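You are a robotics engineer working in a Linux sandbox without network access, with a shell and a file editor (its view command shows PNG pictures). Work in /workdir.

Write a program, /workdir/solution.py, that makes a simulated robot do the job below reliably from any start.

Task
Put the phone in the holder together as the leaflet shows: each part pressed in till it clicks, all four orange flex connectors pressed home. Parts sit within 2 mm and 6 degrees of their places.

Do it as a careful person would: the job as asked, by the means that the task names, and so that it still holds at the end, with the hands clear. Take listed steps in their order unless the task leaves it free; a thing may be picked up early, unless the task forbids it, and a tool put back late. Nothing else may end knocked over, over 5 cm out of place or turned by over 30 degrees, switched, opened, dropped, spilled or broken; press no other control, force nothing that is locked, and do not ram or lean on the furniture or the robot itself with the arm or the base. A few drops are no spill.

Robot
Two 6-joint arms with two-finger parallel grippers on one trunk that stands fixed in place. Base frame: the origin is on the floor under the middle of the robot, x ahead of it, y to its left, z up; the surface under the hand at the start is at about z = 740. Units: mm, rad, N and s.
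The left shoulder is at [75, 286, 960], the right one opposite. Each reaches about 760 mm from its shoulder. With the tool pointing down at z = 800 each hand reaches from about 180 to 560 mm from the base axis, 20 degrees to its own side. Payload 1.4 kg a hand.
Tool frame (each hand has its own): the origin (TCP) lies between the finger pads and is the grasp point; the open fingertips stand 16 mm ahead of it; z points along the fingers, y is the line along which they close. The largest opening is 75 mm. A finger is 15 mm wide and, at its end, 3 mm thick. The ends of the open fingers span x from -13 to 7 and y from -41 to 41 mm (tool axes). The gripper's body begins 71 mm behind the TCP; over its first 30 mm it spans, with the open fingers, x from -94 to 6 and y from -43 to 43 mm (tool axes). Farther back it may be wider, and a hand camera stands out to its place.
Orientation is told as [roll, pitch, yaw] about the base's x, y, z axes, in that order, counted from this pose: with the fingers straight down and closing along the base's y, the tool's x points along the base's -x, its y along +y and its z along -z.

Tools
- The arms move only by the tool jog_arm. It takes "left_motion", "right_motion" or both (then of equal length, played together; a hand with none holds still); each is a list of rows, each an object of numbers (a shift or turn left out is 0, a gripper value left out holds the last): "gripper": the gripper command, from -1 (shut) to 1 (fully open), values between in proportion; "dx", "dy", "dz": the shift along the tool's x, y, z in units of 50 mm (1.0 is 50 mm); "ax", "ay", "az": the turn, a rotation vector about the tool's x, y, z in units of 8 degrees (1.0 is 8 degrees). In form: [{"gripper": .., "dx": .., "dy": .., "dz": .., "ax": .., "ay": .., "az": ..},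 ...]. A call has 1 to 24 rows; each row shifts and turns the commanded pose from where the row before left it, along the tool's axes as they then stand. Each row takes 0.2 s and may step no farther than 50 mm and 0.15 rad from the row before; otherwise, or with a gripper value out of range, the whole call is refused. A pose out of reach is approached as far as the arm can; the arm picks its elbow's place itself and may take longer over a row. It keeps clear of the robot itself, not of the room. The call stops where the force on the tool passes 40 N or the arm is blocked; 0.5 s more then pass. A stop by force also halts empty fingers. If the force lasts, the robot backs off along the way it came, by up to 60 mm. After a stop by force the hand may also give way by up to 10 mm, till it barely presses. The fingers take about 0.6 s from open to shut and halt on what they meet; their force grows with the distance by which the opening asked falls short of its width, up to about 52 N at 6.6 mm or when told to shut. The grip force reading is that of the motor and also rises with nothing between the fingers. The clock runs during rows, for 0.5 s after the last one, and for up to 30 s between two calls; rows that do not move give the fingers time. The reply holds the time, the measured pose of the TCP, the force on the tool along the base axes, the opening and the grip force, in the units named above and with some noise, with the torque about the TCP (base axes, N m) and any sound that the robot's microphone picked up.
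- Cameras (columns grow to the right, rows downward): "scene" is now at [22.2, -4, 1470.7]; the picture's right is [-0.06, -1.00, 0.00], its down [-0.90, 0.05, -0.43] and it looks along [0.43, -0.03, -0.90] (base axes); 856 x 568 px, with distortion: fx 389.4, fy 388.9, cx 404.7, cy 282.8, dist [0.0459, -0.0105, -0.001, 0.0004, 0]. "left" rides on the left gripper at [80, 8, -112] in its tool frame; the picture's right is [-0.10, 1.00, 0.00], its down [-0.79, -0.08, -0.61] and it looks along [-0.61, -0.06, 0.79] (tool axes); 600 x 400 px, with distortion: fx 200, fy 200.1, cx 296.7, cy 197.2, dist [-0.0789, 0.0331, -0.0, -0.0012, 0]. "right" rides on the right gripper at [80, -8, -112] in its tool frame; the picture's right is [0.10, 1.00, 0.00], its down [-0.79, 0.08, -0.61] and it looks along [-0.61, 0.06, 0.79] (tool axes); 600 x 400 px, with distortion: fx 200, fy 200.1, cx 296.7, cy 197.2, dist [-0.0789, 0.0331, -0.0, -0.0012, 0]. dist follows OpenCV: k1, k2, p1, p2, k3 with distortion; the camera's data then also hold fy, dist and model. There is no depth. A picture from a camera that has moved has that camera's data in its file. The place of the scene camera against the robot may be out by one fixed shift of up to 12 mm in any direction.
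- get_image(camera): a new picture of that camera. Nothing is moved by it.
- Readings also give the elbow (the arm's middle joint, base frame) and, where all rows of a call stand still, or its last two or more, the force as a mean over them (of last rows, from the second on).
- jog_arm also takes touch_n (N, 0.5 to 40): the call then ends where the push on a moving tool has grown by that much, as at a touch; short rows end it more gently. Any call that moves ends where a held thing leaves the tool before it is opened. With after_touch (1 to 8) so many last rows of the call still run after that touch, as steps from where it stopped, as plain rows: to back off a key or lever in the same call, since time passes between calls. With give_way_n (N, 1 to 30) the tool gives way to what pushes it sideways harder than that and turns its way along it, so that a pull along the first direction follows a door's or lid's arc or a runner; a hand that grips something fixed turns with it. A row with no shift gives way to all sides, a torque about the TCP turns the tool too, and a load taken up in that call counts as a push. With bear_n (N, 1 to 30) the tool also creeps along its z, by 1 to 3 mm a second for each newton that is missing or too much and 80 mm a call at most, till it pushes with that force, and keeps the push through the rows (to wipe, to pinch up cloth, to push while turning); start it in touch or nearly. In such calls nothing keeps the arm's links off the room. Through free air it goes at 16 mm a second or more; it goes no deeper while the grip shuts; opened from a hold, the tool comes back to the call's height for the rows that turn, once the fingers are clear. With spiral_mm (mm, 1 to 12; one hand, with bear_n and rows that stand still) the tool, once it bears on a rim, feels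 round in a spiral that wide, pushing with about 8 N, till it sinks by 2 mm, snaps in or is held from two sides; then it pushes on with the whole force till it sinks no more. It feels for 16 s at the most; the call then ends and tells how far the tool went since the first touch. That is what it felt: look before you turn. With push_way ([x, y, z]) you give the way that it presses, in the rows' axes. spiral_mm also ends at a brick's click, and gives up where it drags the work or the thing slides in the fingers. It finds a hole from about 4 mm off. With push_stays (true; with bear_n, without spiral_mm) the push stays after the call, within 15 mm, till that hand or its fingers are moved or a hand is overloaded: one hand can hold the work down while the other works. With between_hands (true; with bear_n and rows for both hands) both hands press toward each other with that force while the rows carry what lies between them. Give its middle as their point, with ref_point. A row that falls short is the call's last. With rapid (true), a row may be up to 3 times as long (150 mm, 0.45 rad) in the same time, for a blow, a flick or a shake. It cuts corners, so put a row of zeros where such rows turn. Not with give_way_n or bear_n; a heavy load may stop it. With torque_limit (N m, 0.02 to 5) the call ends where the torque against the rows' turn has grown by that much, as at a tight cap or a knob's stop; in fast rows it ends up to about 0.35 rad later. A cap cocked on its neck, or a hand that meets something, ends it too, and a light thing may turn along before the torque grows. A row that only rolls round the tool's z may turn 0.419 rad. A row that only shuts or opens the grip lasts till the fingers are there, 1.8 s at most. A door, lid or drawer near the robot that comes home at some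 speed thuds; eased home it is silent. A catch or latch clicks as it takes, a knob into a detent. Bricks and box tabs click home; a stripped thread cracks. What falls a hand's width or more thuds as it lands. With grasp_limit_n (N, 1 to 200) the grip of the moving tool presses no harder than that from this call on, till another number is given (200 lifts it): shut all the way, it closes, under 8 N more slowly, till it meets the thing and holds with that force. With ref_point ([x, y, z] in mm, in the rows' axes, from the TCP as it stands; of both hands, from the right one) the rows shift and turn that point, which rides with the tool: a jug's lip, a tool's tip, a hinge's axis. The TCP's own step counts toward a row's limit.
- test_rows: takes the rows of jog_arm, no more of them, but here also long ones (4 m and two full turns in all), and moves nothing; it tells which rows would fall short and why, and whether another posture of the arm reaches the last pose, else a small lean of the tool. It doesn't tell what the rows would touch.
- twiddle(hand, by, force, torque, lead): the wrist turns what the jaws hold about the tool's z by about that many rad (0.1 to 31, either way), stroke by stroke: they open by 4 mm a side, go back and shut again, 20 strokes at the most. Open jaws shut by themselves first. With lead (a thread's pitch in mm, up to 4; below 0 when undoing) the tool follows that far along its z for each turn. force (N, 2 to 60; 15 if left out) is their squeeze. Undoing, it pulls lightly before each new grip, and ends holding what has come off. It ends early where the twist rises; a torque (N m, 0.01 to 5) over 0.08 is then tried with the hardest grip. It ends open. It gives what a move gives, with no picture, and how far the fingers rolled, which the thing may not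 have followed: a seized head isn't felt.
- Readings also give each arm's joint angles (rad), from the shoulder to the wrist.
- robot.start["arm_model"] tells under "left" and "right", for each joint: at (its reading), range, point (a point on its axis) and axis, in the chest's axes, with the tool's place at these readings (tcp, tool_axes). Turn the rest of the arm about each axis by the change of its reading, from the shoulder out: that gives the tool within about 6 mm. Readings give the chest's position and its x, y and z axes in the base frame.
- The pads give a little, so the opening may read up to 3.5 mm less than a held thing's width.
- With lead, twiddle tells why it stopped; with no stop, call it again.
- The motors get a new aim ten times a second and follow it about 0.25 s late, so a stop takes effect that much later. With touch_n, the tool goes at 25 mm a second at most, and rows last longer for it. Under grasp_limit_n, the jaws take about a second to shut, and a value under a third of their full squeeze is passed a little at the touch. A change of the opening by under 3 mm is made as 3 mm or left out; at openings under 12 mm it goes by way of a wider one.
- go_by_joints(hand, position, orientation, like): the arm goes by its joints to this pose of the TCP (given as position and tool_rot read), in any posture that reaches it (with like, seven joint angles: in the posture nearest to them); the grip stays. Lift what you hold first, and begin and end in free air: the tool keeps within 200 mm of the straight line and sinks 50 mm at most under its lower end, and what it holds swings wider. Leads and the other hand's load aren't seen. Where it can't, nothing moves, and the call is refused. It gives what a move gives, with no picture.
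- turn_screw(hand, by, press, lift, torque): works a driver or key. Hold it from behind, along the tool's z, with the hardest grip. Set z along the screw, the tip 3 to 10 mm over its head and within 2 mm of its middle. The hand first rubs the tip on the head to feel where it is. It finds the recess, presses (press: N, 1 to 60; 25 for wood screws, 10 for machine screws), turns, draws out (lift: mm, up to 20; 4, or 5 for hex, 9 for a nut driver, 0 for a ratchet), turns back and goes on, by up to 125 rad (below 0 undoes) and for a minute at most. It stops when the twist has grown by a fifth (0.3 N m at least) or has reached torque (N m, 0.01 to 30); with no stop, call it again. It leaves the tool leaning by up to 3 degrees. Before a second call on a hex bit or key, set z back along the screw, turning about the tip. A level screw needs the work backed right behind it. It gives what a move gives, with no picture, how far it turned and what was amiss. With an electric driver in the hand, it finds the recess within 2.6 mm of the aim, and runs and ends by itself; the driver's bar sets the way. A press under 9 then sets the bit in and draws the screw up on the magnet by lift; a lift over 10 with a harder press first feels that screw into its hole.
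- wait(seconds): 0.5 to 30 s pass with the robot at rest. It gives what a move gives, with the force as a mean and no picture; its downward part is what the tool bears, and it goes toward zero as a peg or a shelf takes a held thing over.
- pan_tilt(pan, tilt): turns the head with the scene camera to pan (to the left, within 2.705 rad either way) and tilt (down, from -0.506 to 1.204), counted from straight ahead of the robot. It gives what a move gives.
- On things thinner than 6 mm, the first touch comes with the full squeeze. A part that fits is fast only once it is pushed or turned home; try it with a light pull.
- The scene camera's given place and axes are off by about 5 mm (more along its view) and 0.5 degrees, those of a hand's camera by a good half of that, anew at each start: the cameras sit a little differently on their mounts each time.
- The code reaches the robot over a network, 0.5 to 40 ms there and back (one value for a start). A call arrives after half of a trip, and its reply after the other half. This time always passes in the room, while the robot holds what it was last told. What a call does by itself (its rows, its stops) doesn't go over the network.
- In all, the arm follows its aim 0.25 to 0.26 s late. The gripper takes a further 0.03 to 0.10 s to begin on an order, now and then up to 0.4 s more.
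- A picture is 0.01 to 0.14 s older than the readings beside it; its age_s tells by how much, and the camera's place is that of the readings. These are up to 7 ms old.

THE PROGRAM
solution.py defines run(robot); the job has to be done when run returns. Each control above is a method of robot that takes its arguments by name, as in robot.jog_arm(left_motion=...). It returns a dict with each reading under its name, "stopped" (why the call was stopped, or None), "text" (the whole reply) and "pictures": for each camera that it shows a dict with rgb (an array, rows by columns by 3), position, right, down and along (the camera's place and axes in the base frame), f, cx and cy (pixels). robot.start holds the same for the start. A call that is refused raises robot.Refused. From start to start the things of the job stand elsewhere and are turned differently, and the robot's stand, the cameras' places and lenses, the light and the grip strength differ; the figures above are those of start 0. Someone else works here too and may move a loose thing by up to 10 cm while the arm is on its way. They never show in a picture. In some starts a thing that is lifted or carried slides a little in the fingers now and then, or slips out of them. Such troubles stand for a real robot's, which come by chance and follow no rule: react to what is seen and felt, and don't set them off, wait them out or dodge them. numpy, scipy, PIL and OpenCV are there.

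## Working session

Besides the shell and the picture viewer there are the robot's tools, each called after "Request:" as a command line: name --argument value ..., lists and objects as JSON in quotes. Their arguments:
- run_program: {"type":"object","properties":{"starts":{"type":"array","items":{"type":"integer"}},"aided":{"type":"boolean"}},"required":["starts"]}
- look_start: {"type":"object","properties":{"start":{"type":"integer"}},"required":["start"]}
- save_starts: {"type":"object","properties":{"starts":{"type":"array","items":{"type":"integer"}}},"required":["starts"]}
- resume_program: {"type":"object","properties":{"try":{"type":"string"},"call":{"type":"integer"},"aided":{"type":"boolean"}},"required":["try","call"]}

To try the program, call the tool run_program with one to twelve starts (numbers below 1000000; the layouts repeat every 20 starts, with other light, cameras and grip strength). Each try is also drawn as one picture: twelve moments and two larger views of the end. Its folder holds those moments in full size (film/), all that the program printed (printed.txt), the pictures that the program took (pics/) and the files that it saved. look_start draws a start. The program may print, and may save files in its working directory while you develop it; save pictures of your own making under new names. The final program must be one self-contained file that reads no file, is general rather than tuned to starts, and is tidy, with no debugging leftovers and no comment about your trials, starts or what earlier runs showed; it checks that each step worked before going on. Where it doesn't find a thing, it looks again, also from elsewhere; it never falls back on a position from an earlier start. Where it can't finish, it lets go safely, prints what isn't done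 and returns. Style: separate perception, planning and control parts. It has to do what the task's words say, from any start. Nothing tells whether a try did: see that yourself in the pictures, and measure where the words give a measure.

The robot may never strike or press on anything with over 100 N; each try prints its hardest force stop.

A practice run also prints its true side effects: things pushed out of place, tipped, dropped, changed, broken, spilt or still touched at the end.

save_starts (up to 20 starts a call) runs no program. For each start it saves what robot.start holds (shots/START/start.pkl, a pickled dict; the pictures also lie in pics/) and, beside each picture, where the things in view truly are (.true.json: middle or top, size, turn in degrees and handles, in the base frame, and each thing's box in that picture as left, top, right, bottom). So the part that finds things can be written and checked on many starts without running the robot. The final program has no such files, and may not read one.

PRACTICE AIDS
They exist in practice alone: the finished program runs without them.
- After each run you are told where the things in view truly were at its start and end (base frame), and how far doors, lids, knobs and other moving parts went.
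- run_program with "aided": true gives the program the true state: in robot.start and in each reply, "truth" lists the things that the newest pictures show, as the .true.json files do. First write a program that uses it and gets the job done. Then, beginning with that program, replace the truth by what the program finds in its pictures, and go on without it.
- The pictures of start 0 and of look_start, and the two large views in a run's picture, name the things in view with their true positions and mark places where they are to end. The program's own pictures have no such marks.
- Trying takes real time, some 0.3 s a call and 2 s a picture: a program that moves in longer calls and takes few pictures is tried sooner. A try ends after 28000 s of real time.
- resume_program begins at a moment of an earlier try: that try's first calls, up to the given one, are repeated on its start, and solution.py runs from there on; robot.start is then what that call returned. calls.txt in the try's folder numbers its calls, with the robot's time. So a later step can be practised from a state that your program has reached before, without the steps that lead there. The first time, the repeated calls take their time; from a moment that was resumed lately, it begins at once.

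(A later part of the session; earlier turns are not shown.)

```bash
cd /workdir && ls && wc -l src/* && cat mk.sh && cat src/d_arm*
```

```text
__pycache__
dev
mk.sh
pics
runs
shots
solution.py
src
src_old1
start0
   12 src/a_head.py
  130 src/a_model.py
   38 src/a_place.py
  270 src/b_render.py
  127 src/c_align.py
  308 src/d_arm.py
  196 src/e_world.py
  317 src/f_find.py
  241 src/g_plan.py
  342 src/h_job.py
 1981 total
#!/bin/bash
cd /workdir; for f in src/a_head.py src/a_model.py src/a_place.py src/[b-z]_*.py "$@"; do cat $f; echo; echo; done > solution.py; python -m py_compile solution.py
# ---------------------------------------------------------------------------
# Control: one arm
# ---------------------------------------------------------------------------

TOOL_DOWN = np.diag([-1.0, 1.0, -1.0])
TIP, NEAR_EDGE, FAR_EDGE = 16.0, 7.0, -4.5      # the fingers' end face in tool axes: its z, and its ends in x
UP = np.array([0.0, 0.0, 1.0])
MOVING_JOINTS = [0, 1, 3, 4, 5, 6]
FRICTION = np.array([3.3, 3.3, 0.8, 7.5, 8.0, 6.5]) / 1000     # how far each joint trails its command
STIFFNESS = np.array([230, 470, 280, 12, 10.5, 10])            # N m for each radian that a joint is held back
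RUN_UP = np.array([9, 12, 8, -22, 20, 20]) / 1000              # a last stretch that takes up all play
RUN_UP_LENGTH = 7.5
BLOCKED = 13.0      # an upward force that is more than friction shows
ASTRAY = 4.0        # a hand that keeps missing its goal by this much is held back by something
ABOVE_ALL = 36.0    # no part of the work reaches this height


class Trouble(Exception):
    """A step did not go as planned."""


def tool_pose(tip, yaw=0.0, lean=0.0):
    """The tool with the middle of its fingertips at tip, turned by yaw, leaning ahead by lean."""
    axes = rotation((0, 0, yaw)) @ rotation((0, -lean, 0)) @ TOOL_DOWN
    return pose(np.asarray(tip, float) - TIP * axes[:, 2], axes)


def tip_of(tool):
    return apply(tool, (0, 0, TIP))


def shifted(transform, shift):
    return pose(shift) @ transform


def raised(transform, height):
    return shifted(transform, height * UP)


class Kinematics:
    """The arm's chain of joints, as the robot describes it, in the base frame."""

    def __init__(self, model, chest):
        self.zero = np.array(model["at"], float)[MOVING_JOINTS]
        self.limits = np.array(model["range"], float)[MOVING_JOINTS].T
        self.points = apply(chest, model["point"])[MOVING_JOINTS]
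        self.axes = np.array([unit(chest[:3, :3] @ model["axis"][k]) for k in MOVING_JOINTS])
        u, _, v = np.linalg.svd(np.array(model["tool_axes"], float).T)
        self.tool = chest @ pose(model["tcp"], u @ v)

    def forward(self, joints):
        """The tool's pose and its Jacobian."""
        turn, shift, axes, points = np.eye(3), np.zeros(3), np.empty((6, 3)), np.empty((6, 3))
        for k, angle in enumerate(joints - self.zero):
            axes[k], points[k] = turn @ self.axes[k], turn @ self.points[k] + shift
            turn = turn @ rotation(self.axes[k] * angle)
            shift = points[k] - turn @ self.points[k]
        tool = pose(shift, turn) @ self.tool
        return tool, np.vstack([np.cross(axes, tool[:3, 3] - points).T, axes.T])

    def solve(self, goal, joints, forward=None):
        """Joint angles near the given ones that reach goal, and by how much they miss it."""
        before = math.inf
        for _ in range(40):
            tool, jacobian = (forward or self.forward)(joints)
            miss = twist_between(tool, goal) * LEVER
            distance = np.linalg.norm(miss)
            if distance < 0.005 or abs(before - distance) < 0.01 * distance:
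                break
            before, jacobian = distance, jacobian * LEVER[:, None]
            step = np.linalg.solve(jacobian.T @ jacobian + 9 * np.eye(6), jacobian.T @ miss)
            joints = np.clip(joints + step / max(1.0, np.abs(step).max() / 0.5), *self.limits)
        return joints, distance


class Calibration:
    """Where the tool truly is in the workplace at given joint readings; learnt from each look.

    A Kalman filter over the joints' play, offsets, sag and scale, the pose of the arm's
    foot, and a shift of the tool.
    """

    SPREAD = np.r_[[0.003] * 6, [0.04] * 6, [0.04] * 6, [0.015] * 6, [25] * 3, [0.02] * 3, [1.5] * 3]
    MIDDLE = np.array([0.4, 0.7, 1.7, 0.7, 1.57, 0.4])

    def __init__(self, kinematics, workplace):
        self.kinematics, self.to_workplace = kinematics, inverse(workplace)
        self.state, self.covariance = np.zeros(len(self.SPREAD)), np.diag(self.SPREAD ** 2)
        self.last_joints = self.MIDDLE

    def _terms(self, joints):
        """For each joint, the factors of its play, offset, sag and scale."""
        tool, jacobian = self.kinematics.forward(joints)
        to_weight = tool[:3, :3] @ (-30, 0, -130)
        load = (jacobian[2] + jacobian[3] * to_weight[1] - jacobian[4] * to_weight[0]) / 300
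        return np.array([np.exp(-np.abs(joints - self.last_joints) / 0.15), np.ones(6), load, joints - self.MIDDLE])

    def forward(self, joints):
        """The tool's true pose and its Jacobian, in the workplace frame."""
        errors = (self._terms(joints) * self.state[:24].reshape(4, 6)).sum(0)
        tool, jacobian = self.kinematics.forward(joints + errors)
        foot = pose(self.state[24:27], rotation(self.state[27:30])) @ self.to_workplace
        return foot @ tool @ pose(self.state[30:]), (foot[:3, :3] @ jacobian.reshape(2, 3, 6)).reshape(6, 6)

    def expect(self, joints, mount):
        """The camera's expected pose, the covariance of that, and its slope by the state."""
        kept = np.r_[self._terms(joints)[0], np.ones(27)]
        self.state, self.last_joints = self.state * kept, joints
        self.covariance = self.covariance * np.outer(kept, kept) + np.diag((1 - kept ** 2) * self.SPREAD ** 2)
        self.covariance[:6, :6] += np.eye(6) * 0.001 ** 2
        tool, jacobian = self.forward(joints)
        camera = tool @ mount
        by_joint = jacobian_at(jacobian, camera[:3, 3] - tool[:3, 3])
        by_foot = jacobian_at(np.eye(6), camera[:3, 3] - self.state[24:27])
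        by_tool = np.vstack([tool[:3, :3], np.zeros((3, 3))])
        slope = np.hstack([by_joint * factors for factors in self._terms(joints)] + [by_foot, by_tool])
        return camera, slope @ self.covariance @ slope.T, slope

    def learn(self, slope, surprise, noise):
        gain = self.covariance @ slope.T @ np.linalg.inv(slope @ self.covariance @ slope.T + noise)
        self.state = self.state + gain @ surprise
        self.covariance = self.covariance - gain @ slope @ self.covariance
        self.covariance = (self.covariance + self.covariance.T) / 2


def jacobian_at(jacobian, offset):
    """The Jacobian of a point that rides at this offset from the one it was given for."""
    return np.vstack([jacobian[:3] + np.cross(jacobian[3:].T, offset).T, jacobian[3:]])


def gripper_row(opening):
    return {"gripper": float(np.clip(opening / 37.5 - 1, -1, 1))}


class Arm:
    """Moves one arm by true poses in the workplace frame."""

    def __init__(self, robot, side, sounds):
        self.robot, self.sounds = robot, sounds
        self.side, self.sign = side, 1 if side == "left" else -1
        start = robot.start
        chest = pose(start["chest position"], np.array(start["chest axes"], float).T)
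        self.kinematics = Kinematics(start["arm_model"][side], chest)
        self.calibration = Calibration(self.kinematics, pose((0, 0, TABLE)))
        self.take_reading(start)
        self.command = self.joints
        self.sag = np.zeros(6)      # how far the joints hang behind their command, friction aside
        self.mount = self.given_mount = inverse(self.read_pose) @ camera_of(start["pictures"][side])
        self.blur = 0.8
        self.way_out, self.due = [], []

    def take_reading(self, reply):
        axes = Rotation.from_euler("xyz", reply[self.side + "_tool_rot"]).as_matrix() @ TOOL_DOWN
        self.read_pose = pose(reply[self.side + "_position"], axes)
        guess = np.array(reply[self.side + "_joint angles"], float)[MOVING_JOINTS]
        self.joints = self.kinematics.solve(self.read_pose, guess)[0]
        self.opening = float(reply[self.side + "_gripper_width"])
        self.force = np.array(reply[self.side + "_force"], float)

    @property
    def tool(self):
        return self.calibration.forward(self.joints)[0]

    def levers(self, joints):
        """How the fingertips move with each joint."""
        tool, jacobian = self.calibration.forward(joints)
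        return jacobian_at(jacobian, TIP * tool[:3, 2])[:3]

    def joints_for(self, goal, near=None):
        return self.kinematics.solve(goal, self.joints if near is None else near, self.calibration.forward)

    def joints_along(self, goals, stride):
        """Joint angles, a row apart: the way out if one is due, then through these poses.

        The fingertips go straight; the hand turns as it would if each joint moved evenly.
        """
        path, self.due = [self.joints] + self.due, []
        for goal in goals:
            first = path[-1]
            start = self.calibration.forward(first)[0]
            twist = twist_between(start, goal)
            last = self.joints_for(goal, first if np.linalg.norm(twist * LEVER) < 60 else Calibration.MIDDLE)[0]
            count = max(1, math.ceil(max(np.linalg.norm(twist[:3]) / stride, np.abs(last - first).max() / 0.16)))
            for share in np.arange(1, count) / count:
                joints = first + share * (last - first)
                tool, tip = self.calibration.forward(joints)[0], tip_of(start) + share * (tip_of(goal) - tip_of(start))
                path.append(self.joints_for(shifted(tool, tip - tip_of(tool)), joints)[0])
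            path.append(last)
        return path[1:]

    def rows_through(self, path):
        """Rows that take the commanded pose through these joint angles in turn."""
        rows, here = [], self.kinematics.forward(self.command)[0]
        for joints in path:
            start, there = here, self.kinematics.forward(joints)[0]
            twist = twist_between(start, there)
            count = max(1, math.ceil(max(np.linalg.norm(twist[:3]) / 49, np.linalg.norm(twist[3:]) / 0.148)))
            for k in range(count):
                before, here = here, nudged(start, twist * (k + 1) / count)
                step = inverse(before) @ here
                values = np.r_[step[:3, 3] / 50, np.degrees(rotation_vector(step[:3, :3])) / 8]
                rows.append(dict(zip(("dx", "dy", "dz", "ax", "ay", "az"), map(float, values))))
        return rows

    def play(self, rows, **options):
        for first in range(0, len(rows), 24):
            reply = self.robot.jog_arm(**{self.side + "_motion": rows[first:first + 24]}, **options)
            self.take_reading(reply)
            self.sounds += re.findall("snap|click|pop", str(reply.get("heard")))
            if reply["stopped"]:
                self.command = self.joints
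                raise Trouble(f"the {self.side} arm stopped: {reply['stopped']}")
            if "out of reach" in reply["text"]:
                self.resume()
                raise Trouble(f"the {self.side} arm fell short")

    def resume(self):
        """Go on from where the hand is, whatever it was last told."""
        self.command = self.joints + self.sag

    def run(self, path, rest=1, opening=None):
        """Lead the joints through these angles; a new opening is made once the hand is up."""
        led = [joints + self.sag for joints in path]
        rows = self.rows_through(led) + [{}] * rest
        if opening is not None:
            heights = [tip_of(self.calibration.forward(joints)[0])[2] for joints in [self.joints] + path]
            up = int(np.argmax(np.array(heights) >= min(max(heights) - 1, ABOVE_ALL)))
            first = min(len(self.rows_through(led[:up])) + (up > 0), len(rows) - 1)
            rows[first] = {**rows[first], **gripper_row(opening)}
        self.play(rows)
        self.command = led[-1]

    def with_friction(self, path):
        """The path with each joint led by its friction, the way that it is then moving."""
        led, before, lead = [], self.joints, np.zeros(6)
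        for joints in path:
            lead = np.clip(lead + 5 * (joints - before), -FRICTION, FRICTION)
            led.append(joints + lead)
            before = joints
        return led

    def move(self, *goals, stride=40.0, **options):
        """Go straight through poses."""
        self.run(self.with_friction(self.joints_along(goals, stride)), **options)

    def approach(self, goal, via=(), tolerance=math.inf, stride=40.0, **options):
        """Come down on goal through free air, all joints ending in the same direction each time.

        The sag is learnt from each attempt, and each is judged a little more leniently than the
        one before.  Returns the fingertips' error.
        """
        *path, last = self.joints_along([*via, raised(goal, RUN_UP_LENGTH)], stride)
        joints, miss = self.joints_for(goal, last)
        if miss > 0.5:
            raise Trouble(f"the {self.side} arm cannot reach {tip_of(goal).round()}")
        levers = self.levers(joints)
        run_up = RUN_UP + np.linalg.pinv(levers) @ (-RUN_UP_LENGTH * UP - levers @ RUN_UP)
        lead, path = FRICTION * np.sign(RUN_UP), self.with_friction(path)
        self.way_out, sag, misses = [joints - run_up * share for share in (0.3, 1)], self.sag, 0
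        for attempt in range(24):
            self.run(path + [joints + lead - run_up * share for share in (1, 1, 2 / 3, 1 / 3, 0)], **options)
            error = tip_of(self.tool) - tip_of(goal)
            if self.force[2] > BLOCKED and error[2] > 0.5:
                self.sag = sag
                raise Trouble(f"the {self.side} hand has come down on something")
            if self.force[2] < BLOCKED:
                trust = 0.9 if np.linalg.norm(error) > (3 if attempt else 2) else 0.35 if attempt > 1 else 0.5
                self.sag = self.sag + (joints - self.joints) * trust
            else:
                self.sag = self.sag - 0.25 * run_up
            if np.linalg.norm(error * (1, 1, 0.5 if error[2] > 0 else 0.8)) < tolerance * (1 + 0.09 * attempt):
                return error
            misses += np.linalg.norm(error) > ASTRAY
            if misses > 3:
                break
            path = self.with_friction(self.way_out)
        self.sag = sag
        self.resume()
        raise Trouble(f"the {self.side} hand does not get to {tip_of(goal).round()}")

    def leave(self):
        """Begin the next motion by going back the way that the last approach came."""
        self.due = self.way_out

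    def push_on(self, depth):
        """Carry the command straight down, whatever the fingers meet."""
        here = self.kinematics.forward(self.command)[0]
        self.run([self.kinematics.solve(raised(here, -step), self.command)[0] - self.sag
                  for step in np.linspace(0, depth, math.ceil(depth / 2.5) + 1)[1:]], rest=0)

    def touch_down(self, gap):
        """Go down till the fingertips rest lightly on what lies about gap below them."""
        for step in (gap + 1.5, 1.5, 1.5, 1.5):
            before = tip_of(self.tool)[2]
            self.push_on(step)
            if self.force[2] > 8 or before - tip_of(self.tool)[2] < step - 1.2:
                return

    def bear(self, *forces):
        """Push on what the fingertips rest on with each of these forces in turn."""
        give = self.levers(self.joints) / 1000 / STIFFNESS
        self.run([self.joints + force @ give for force in forces], rest=0)

    def grip(self, opening, **options):
        self.play([gripper_row(opening)], **options)

    def holds(self, width):
        return abs(self.opening - width) < 2.5
```

```bash
cd /workdir && cat src/h_job*
```

```text
# ---------------------------------------------------------------------------
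# Control: the job
# ---------------------------------------------------------------------------

HOVER, CARRY = 14.0, 44.0       # the fingertips' height over what is looked at, and when crossing over
GRIP_FORCE, DRAG_FORCE = 15.0, 10.0
PLAY, FLEX = 1.0, 0.35          # how far the readings move while the fingertips stay: at once, and per newton
PRESS_FORCES = (12, 19, 25, 29, 31, 33)
SWAYS = [(1, 0), (-1, 0), (0, 1), (0, -1), (0, 0)]


class Job:
    def __init__(self, robot):
        self.robot, self.world, self.sounds = robot, World(), []
        self.arms = [Arm(robot, side, self.sounds) for side in ("left", "right")]
        self.active = self.arms[0]

    @property
    def latched(self):
        """Whether the part at hand was heard to click home, and not to pop out again."""
        return bool(self.sounds) and self.sounds[-1] != "pop"

    # -- getting about --------------------------------------------------------

    def park(self, arm):
        """Take a hand up and back to its own side."""
        rest = arm.calibration.to_workplace @ tool_pose((240, 340 * arm.sign, TABLE + 190))
        arm.move(raised(arm.tool, max(0.0, 80 - tip_of(arm.tool)[2])), rest, rest=0)

    def use(self, arm):
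        if self.active is not arm:
            self.park(self.active)
        self.active = arm

    def go(self, arm, goal, **options):
        """Approach a pose from wherever the hand is, crossing over at carrying height."""
        self.use(arm)
        here, via = arm.tool, []
        twist = twist_between(here, goal)
        if np.linalg.norm(twist[:2]) > 12 or np.linalg.norm(twist[3:]) > 0.25:
            start, end = (raised(p, max(0.0, CARRY - tip_of(p)[2])) for p in (here, raised(goal, RUN_UP_LENGTH)))
            via = [start, start, end, end]
            if tip_of(start)[2] > CARRY + 40:
                via.insert(-2, raised(end, 40))
        return arm.approach(goal, via, **options)

    def look(self, arm, held=(), view=None):
        """Take a picture with a hand's camera and find where that camera is."""
        view = view or snapshot(arm)
        locate_camera(arm, self.world, view, held)
        even_out(view, self.world.bodies())
        return view

    def look_at(self, spot, close=False):
        arm, tool = viewpoint(self.arms, np.asarray(spot, float), self.active, close)
        self.go(arm, tool, opening=75)
        return self.look(arm)

    # -- getting to know the place and the hands ---------------------------------

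    def get_bearings(self):
        for arm in self.arms:
            self.park(arm)
        for pan, tilt in ((None, None), (0.0, 1.1), (0.4, 1.0), (-0.4, 1.0), (0.0, 0.85)):
            if pan is not None:
                self.robot.pan_tilt(pan=pan, tilt=tilt)
            workplace = find_workplace(self.world, self.robot.get_image(camera="scene")["pictures"]["scene"])
            if workplace is not None:
                break
        else:
            raise Trouble("the holder and the mats are not to be seen")
        for arm in self.arms:
            arm.calibration = Calibration(arm.kinematics, workplace)
        for arm in self.arms[::-1]:
            self.calibrate(arm)

    def calibrate(self, arm):
        """Find a hand's camera on the hand, the hand in the workplace, and its fingertips' height."""
        self.use(arm)
        arm.move(nearest_reachable(arm, [(-70 - 20 * k, (60 + 25 * k) * arm.sign) for k in range(5)], 120),
                 rest=2, opening=75)
        view = snapshot(arm)
        fit_mount(arm, [view], [])
        self.look(arm, view=view)
        bare = [(x, y * arm.sign) for x, y in ((-100, 85), (-125, 95), (-88, 100))]
        arm.approach(nearest_reachable(arm, [(-135, 75 * arm.sign)], 55))
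        views = [self.look(arm)]
        arm.grip(16)
        arm.play([{}])
        views.append(self.look(arm))
        fit_mount(arm, views, self.world.bodies())
        arm.grip(0, grasp_limit_n=GRIP_FORCE)
        touch = raised(nearest_reachable(arm, bare, -5), 5)
        arm.approach(raised(touch, 20))
        self.look(arm)
        arm.approach(raised(touch, 3))
        arm.push_on(8)
        self.look(arm)
        height = apply(arm.tool, [(NEAR_EDGE, 0, TIP), (FAR_EDGE, 0, TIP)])[:, 2].min()
        sight = (0, 0, TIP) - arm.mount[:3, 3]
        remount(arm, shifted(arm.mount, -sight * height / sight[2]))
        arm.leave()

    # -- finding parts ---------------------------------------------------------------

    def search(self, part):
        """Look for a part: where it was lost, on its own mat, round the holder, on the other mat."""
        side = math.copysign(1, part.post[1, 3])
        rounds = [([(x, 225 * side) for x in (-80, -20, 40)], mat_region(side)),
                  ([(-110, 0), (-15, 45), (-15, -45), (45, 0)], (-185, 100, -125, 125)),
                  ([(x, -225 * side) for x in (-80, -20, 40)], mat_region(-side)),
                  ([(x, y * side) for x in (-130, 30) for y in (160, 300)], mat_region(side))]
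        if part.last_seen is not None:
            x, y = part.last_seen
            near = (max(x - 70, -185), min(x + 70, 100), y - 70, y + 70)
            rounds.insert(0, ([(x, y), (x - 35, y + 25), (x - 35, y - 25)], near))
        for spots, region in rounds:
            survey(self.world, part, [self.look_at((*spot, 0)) for spot in spots], region)
            if part.pose is not None:
                return
        part.mishaps.clear()
        raise Trouble(f"the {part.name} is not to be found")

    # -- moving parts ------------------------------------------------------------------

    def transfer(self, part):
        """Take a part to its seat, or to a place from which it can be gripped better."""
        try:
            plan, relief = self.hover_over(part)
            start, hold = part.pose, self.pick_up(plan.arm, part, plan.grasp)
        except Trouble:
            if part.pose is not None:
                part.lose(None if len(part.mishaps) == 2 else part.pose[:2, 3])
            raise
        arm, width = plan.arm, plan.grasp.width
        part.lose(start[:2, 3])
        try:
            self.put_down(arm, part, hold, width, plan.target, relief)
        except Trouble:
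            part.lose(tip_of(arm.tool))
            if arm.holds(width):
                self.put_down(arm, part, hold, width, start, relief)
            raise

    def hover_over(self, part):
        """Plan a transfer, and see from just over the part that the plan still holds."""
        for _ in range(4):
            plan, relief = plan_transfer(self.world, self.arms, part, self.active)
            arm, grasp, planned = plan.arm, plan.grasp, part.pose
            self.go(arm, raised(planned @ inverse(grasp.hold), HOVER), opening=max(grasp.opening, 26))
            view = self.look(arm)
            confirm(self.world, part, view)
            keep_track(self.world, view, part)
            if part.pose is None:
                raise Trouble(f"the {part.name} is no longer where it was")
            relief = Relief(self.world.bodies(part))
            fingers = apply(part.pose @ inverse(grasp.hold), finger_points(grasp.width, grasp.opening))
            if (np.linalg.norm(twist_between(planned, part.pose) * (1, 1, 1, 20, 20, 20)) < 4
                    and relief.rise_needed(fingers) < 0.7):
                break
        return plan, relief

    def pick_up(self, arm, part, grasp):
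        """Grip a part; returns its pose in the tool frame."""
        tool = part.pose @ inverse(grasp.hold)
        part.mishaps.append(tool)
        error = arm.approach(raised(tool, 1.5), tolerance=1.3, opening=grasp.opening)
        arm.push_on(max(0.5, 1.9 + error[2]))
        hold = pose((inverse(arm.tool) @ part.pose)[:3, 3] * (1, 0, 1), grasp.hold[:3, :3])
        arm.grip(0, grasp_limit_n=GRIP_FORCE)
        arm.leave()
        if not arm.holds(grasp.width):
            arm.grip(grasp.opening)
            raise Trouble(f"the fingers missed the {part.name}")
        part.mishaps.clear()
        return hold

    def put_down(self, arm, part, hold, width, target, relief):
        """Carry the held part to target, let it go, and see where it has come to lie."""
        release = release_pose(target, hold, width, relief)[0]
        self.go(arm, raised(release, 6), stride=30)
        view = self.look(arm, held=[apply(hold, part.box * 1.05)])
        hold = in_hand(self.world, part, arm.tool, hold, view)
        release = release_pose(target, hold, width, relief)[0]
        arm.approach(release, tolerance=0.65)
        if not arm.holds(width):
            raise Trouble(f"the {part.name} slipped out")
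        let_go = arm.tool @ hold
        arm.grip(release_opening(release, width, relief))
        arm.leave()
        arm.approach(raised(release, HOVER))
        if width < 26:
            arm.grip(30)
        self.observe(arm, part, pose((*let_go[:2, 3], target[2, 3]), target[:3, :3]))

    def observe(self, arm, part, *expected):
        """See where a part lies that the hand has just left; its place is unknown if it is not there."""
        part.pose = expected[0]
        view = self.look(arm)
        part.pose, part.views = best_fit(self.world, part, expected, view), [view]
        doubtful = evidence(self.world, part, part.pose, [view])[1] < CONVINCING
        if doubtful or part.over_seat and off_seat(part) > 0.6 and part.size[:2].max() < 16:
            part.views.append(self.look_at(part.pose[:3, 3], close=True))
            part.pose = fit_part(self.world, part, part.pose, part.views)
        if max(evidence(self.world, part, part.pose, [view])[1] for view in part.views) < PRESENT:
            part.lose(expected[0][:2, 3])

    # -- pressing ------------------------------------------------------------------------

    def press(self, arm, gap, sway=0.0):
        """Press down ever harder till something clicks; at last a share of the force goes to all sides."""
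        arm.touch_down(gap)
        for force in PRESS_FORCES:
            if not self.latched and arm.force[2] < PRESS_FORCES[-1] - 3:
                arm.bear(-force * UP)
        if sway and not self.latched:
            arm.bear(*[24 * np.array([sway * x, sway * y, -1]) for x, y in SWAYS for _ in range(2)])
        arm.leave()

    def put_fingers_over(self, part):
        """Bring a shut hand to just over the middle of a part; returns the arm and its pose in touch."""
        top = apply(part.pose, (0, 0, part.size[2] if part.flank > 1.5 else part.flank + 1.2))
        arm, tool = plan_press(self.arms, top, Relief(self.world.bodies(part)), self.active,
                               lean_cost=6.0 if part.small else 3.5, failed=part.presses)
        self.use(arm)
        arm.grip(0)
        if np.linalg.norm(twist_between(arm.tool, tool) * (1, 1, 0, 100, 100, 100)) > 35:
            self.go(arm, raised(tool, HOVER))
            self.look(arm)
        error = self.go(arm, raised(tool, 2), tolerance=0.8 if part.small else 1.3)
        return arm, tool, 2 + error[2]

    def lift_off(self, arm, tool, part, *expected):
        """Take the fingers off a part and, unless it has clicked home, see where it lies."""
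        arm.approach(raised(tool, HOVER))
        if not self.latched:
            arm.grip(40)
            self.observe(arm, part, *expected)

    def press_home(self, part):
        arm, tool, gap = self.put_fingers_over(part)
        part.presses.append(tool)
        self.press(arm, gap, 0.2)
        self.lift_off(arm, tool, part, part.pose)

    def drag(self, part):
        """Slide a part towards its seat under the shut fingers."""
        way = (part.seat - part.pose)[:3, 3] * (1, 1, 0)
        arm, tool, gap = self.put_fingers_over(part)
        arm.touch_down(gap)
        arm.bear(-DRAG_FORCE * UP)
        start = tip_of(arm.tool)
        for pull in np.arange(0.1, 1.0, 0.04) * DRAG_FORCE:
            arm.bear(pull * unit(way) - DRAG_FORCE * UP)
            moved = (tip_of(arm.tool) - start) @ unit(way) - PLAY - pull * FLEX
            if moved > np.linalg.norm(way) or arm.force[2] < 0 or self.latched:
                break
        arm.bear(-DRAG_FORCE * UP)
        arm.move(raised(arm.tool, RUN_UP_LENGTH))
        self.lift_off(arm, tool, part, *[shifted(part.pose, share * way) for share in (1, 0.5, 0)])

    def fit_in(self, part):
        """Bring a part to its seat and press it home, starting over from wherever it gets to."""
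        failure, transfers, presses, drags = None, 0, 0, 0
        self.sounds.clear()
        for _ in range(30):
            try:
                if part.pose is None:
                    self.search(part)
                elif presses < (1 if self.sounds else 3) and off_seat(part) < 1 + 0.2 * max(0, transfers - 2):
                    presses += 1
                    self.press_home(part)
                elif drags + (part.flank > 1.5) < transfers and can_be_dragged(part):
                    drags, presses = drags + 1, 0
                    self.drag(part)
                else:
                    transfers, presses = transfers + 1, 0
                    self.transfer(part)
            except Trouble as trouble:
                failure = trouble
                self.back_off()
            if self.latched:
                part.settle_in()
                return
        raise failure or Trouble(f"the {part.name} does not click home")

    def back_off(self):
        """Let go of whatever is held and lift the hand."""
        arm = self.active
        if arm.opening > 1:
            arm.grip(arm.opening + 4)
        for _ in range(3):
            arm.move(raised(arm.tool, max(3.0, CARRY - tip_of(arm.tool)[2])), stride=10)
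            arm.resume()
            if tip_of(arm.tool)[2] > CARRY - 6:
                return

    def plug_in(self, flap):
        """Sweep an open connector down from behind with the shut fingers, and press it home."""
        self.sounds.clear()
        for _ in range(4):
            along, relief = flap.hinge[:3, 1], Relief([self.world.fixed])
            arm, tool = plan_press(self.arms, apply(flap.hinge, (0, PLUG_AT, 0)), relief, self.active, (0.0,))
            behind = shifted(tool, 5 * UP - along * (PLUG_AT + 12))
            try:
                self.use(arm)
                arm.grip(0)
                self.go(arm, raised(behind, HOVER))
                self.look(arm)
                arm.approach(behind, tolerance=1.3)
                arm.move(shifted(tool, 5 * UP + along * 4.5), stride=6)
                arm.approach(raised(tool, 3), tolerance=1.1)
                self.press(arm, 4.0)
                arm.approach(raised(tool, HOVER))
                arm.grip(40)
                flap.angle = flap_angle(self.world, flap, self.look(arm))
            except Trouble:
                self.back_off()
            flap.done = flap.angle < 0.4
            if flap.done:
                return
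        raise Trouble(f"the {flap.name} does not stay down")

    def assemble(self):
        self.get_bearings()
        for name in ORDER:
            if name in self.world.parts:
                self.fit_in(self.world.parts[name])
            else:
                self.plug_in(self.world.connectors[name])


def run(robot):
    job = Job(robot)
    try:
        job.assemble()
    except (Trouble, robot.Refused) as trouble:
        things = {**job.world.parts, **job.world.connectors}
        print(f"Stopped: {trouble}. Not done: {', '.join(name for name in ORDER if not things[name].done)}.")
    with contextlib.suppress(Trouble, robot.Refused):
        job.back_off()
        job.park(job.active)
```

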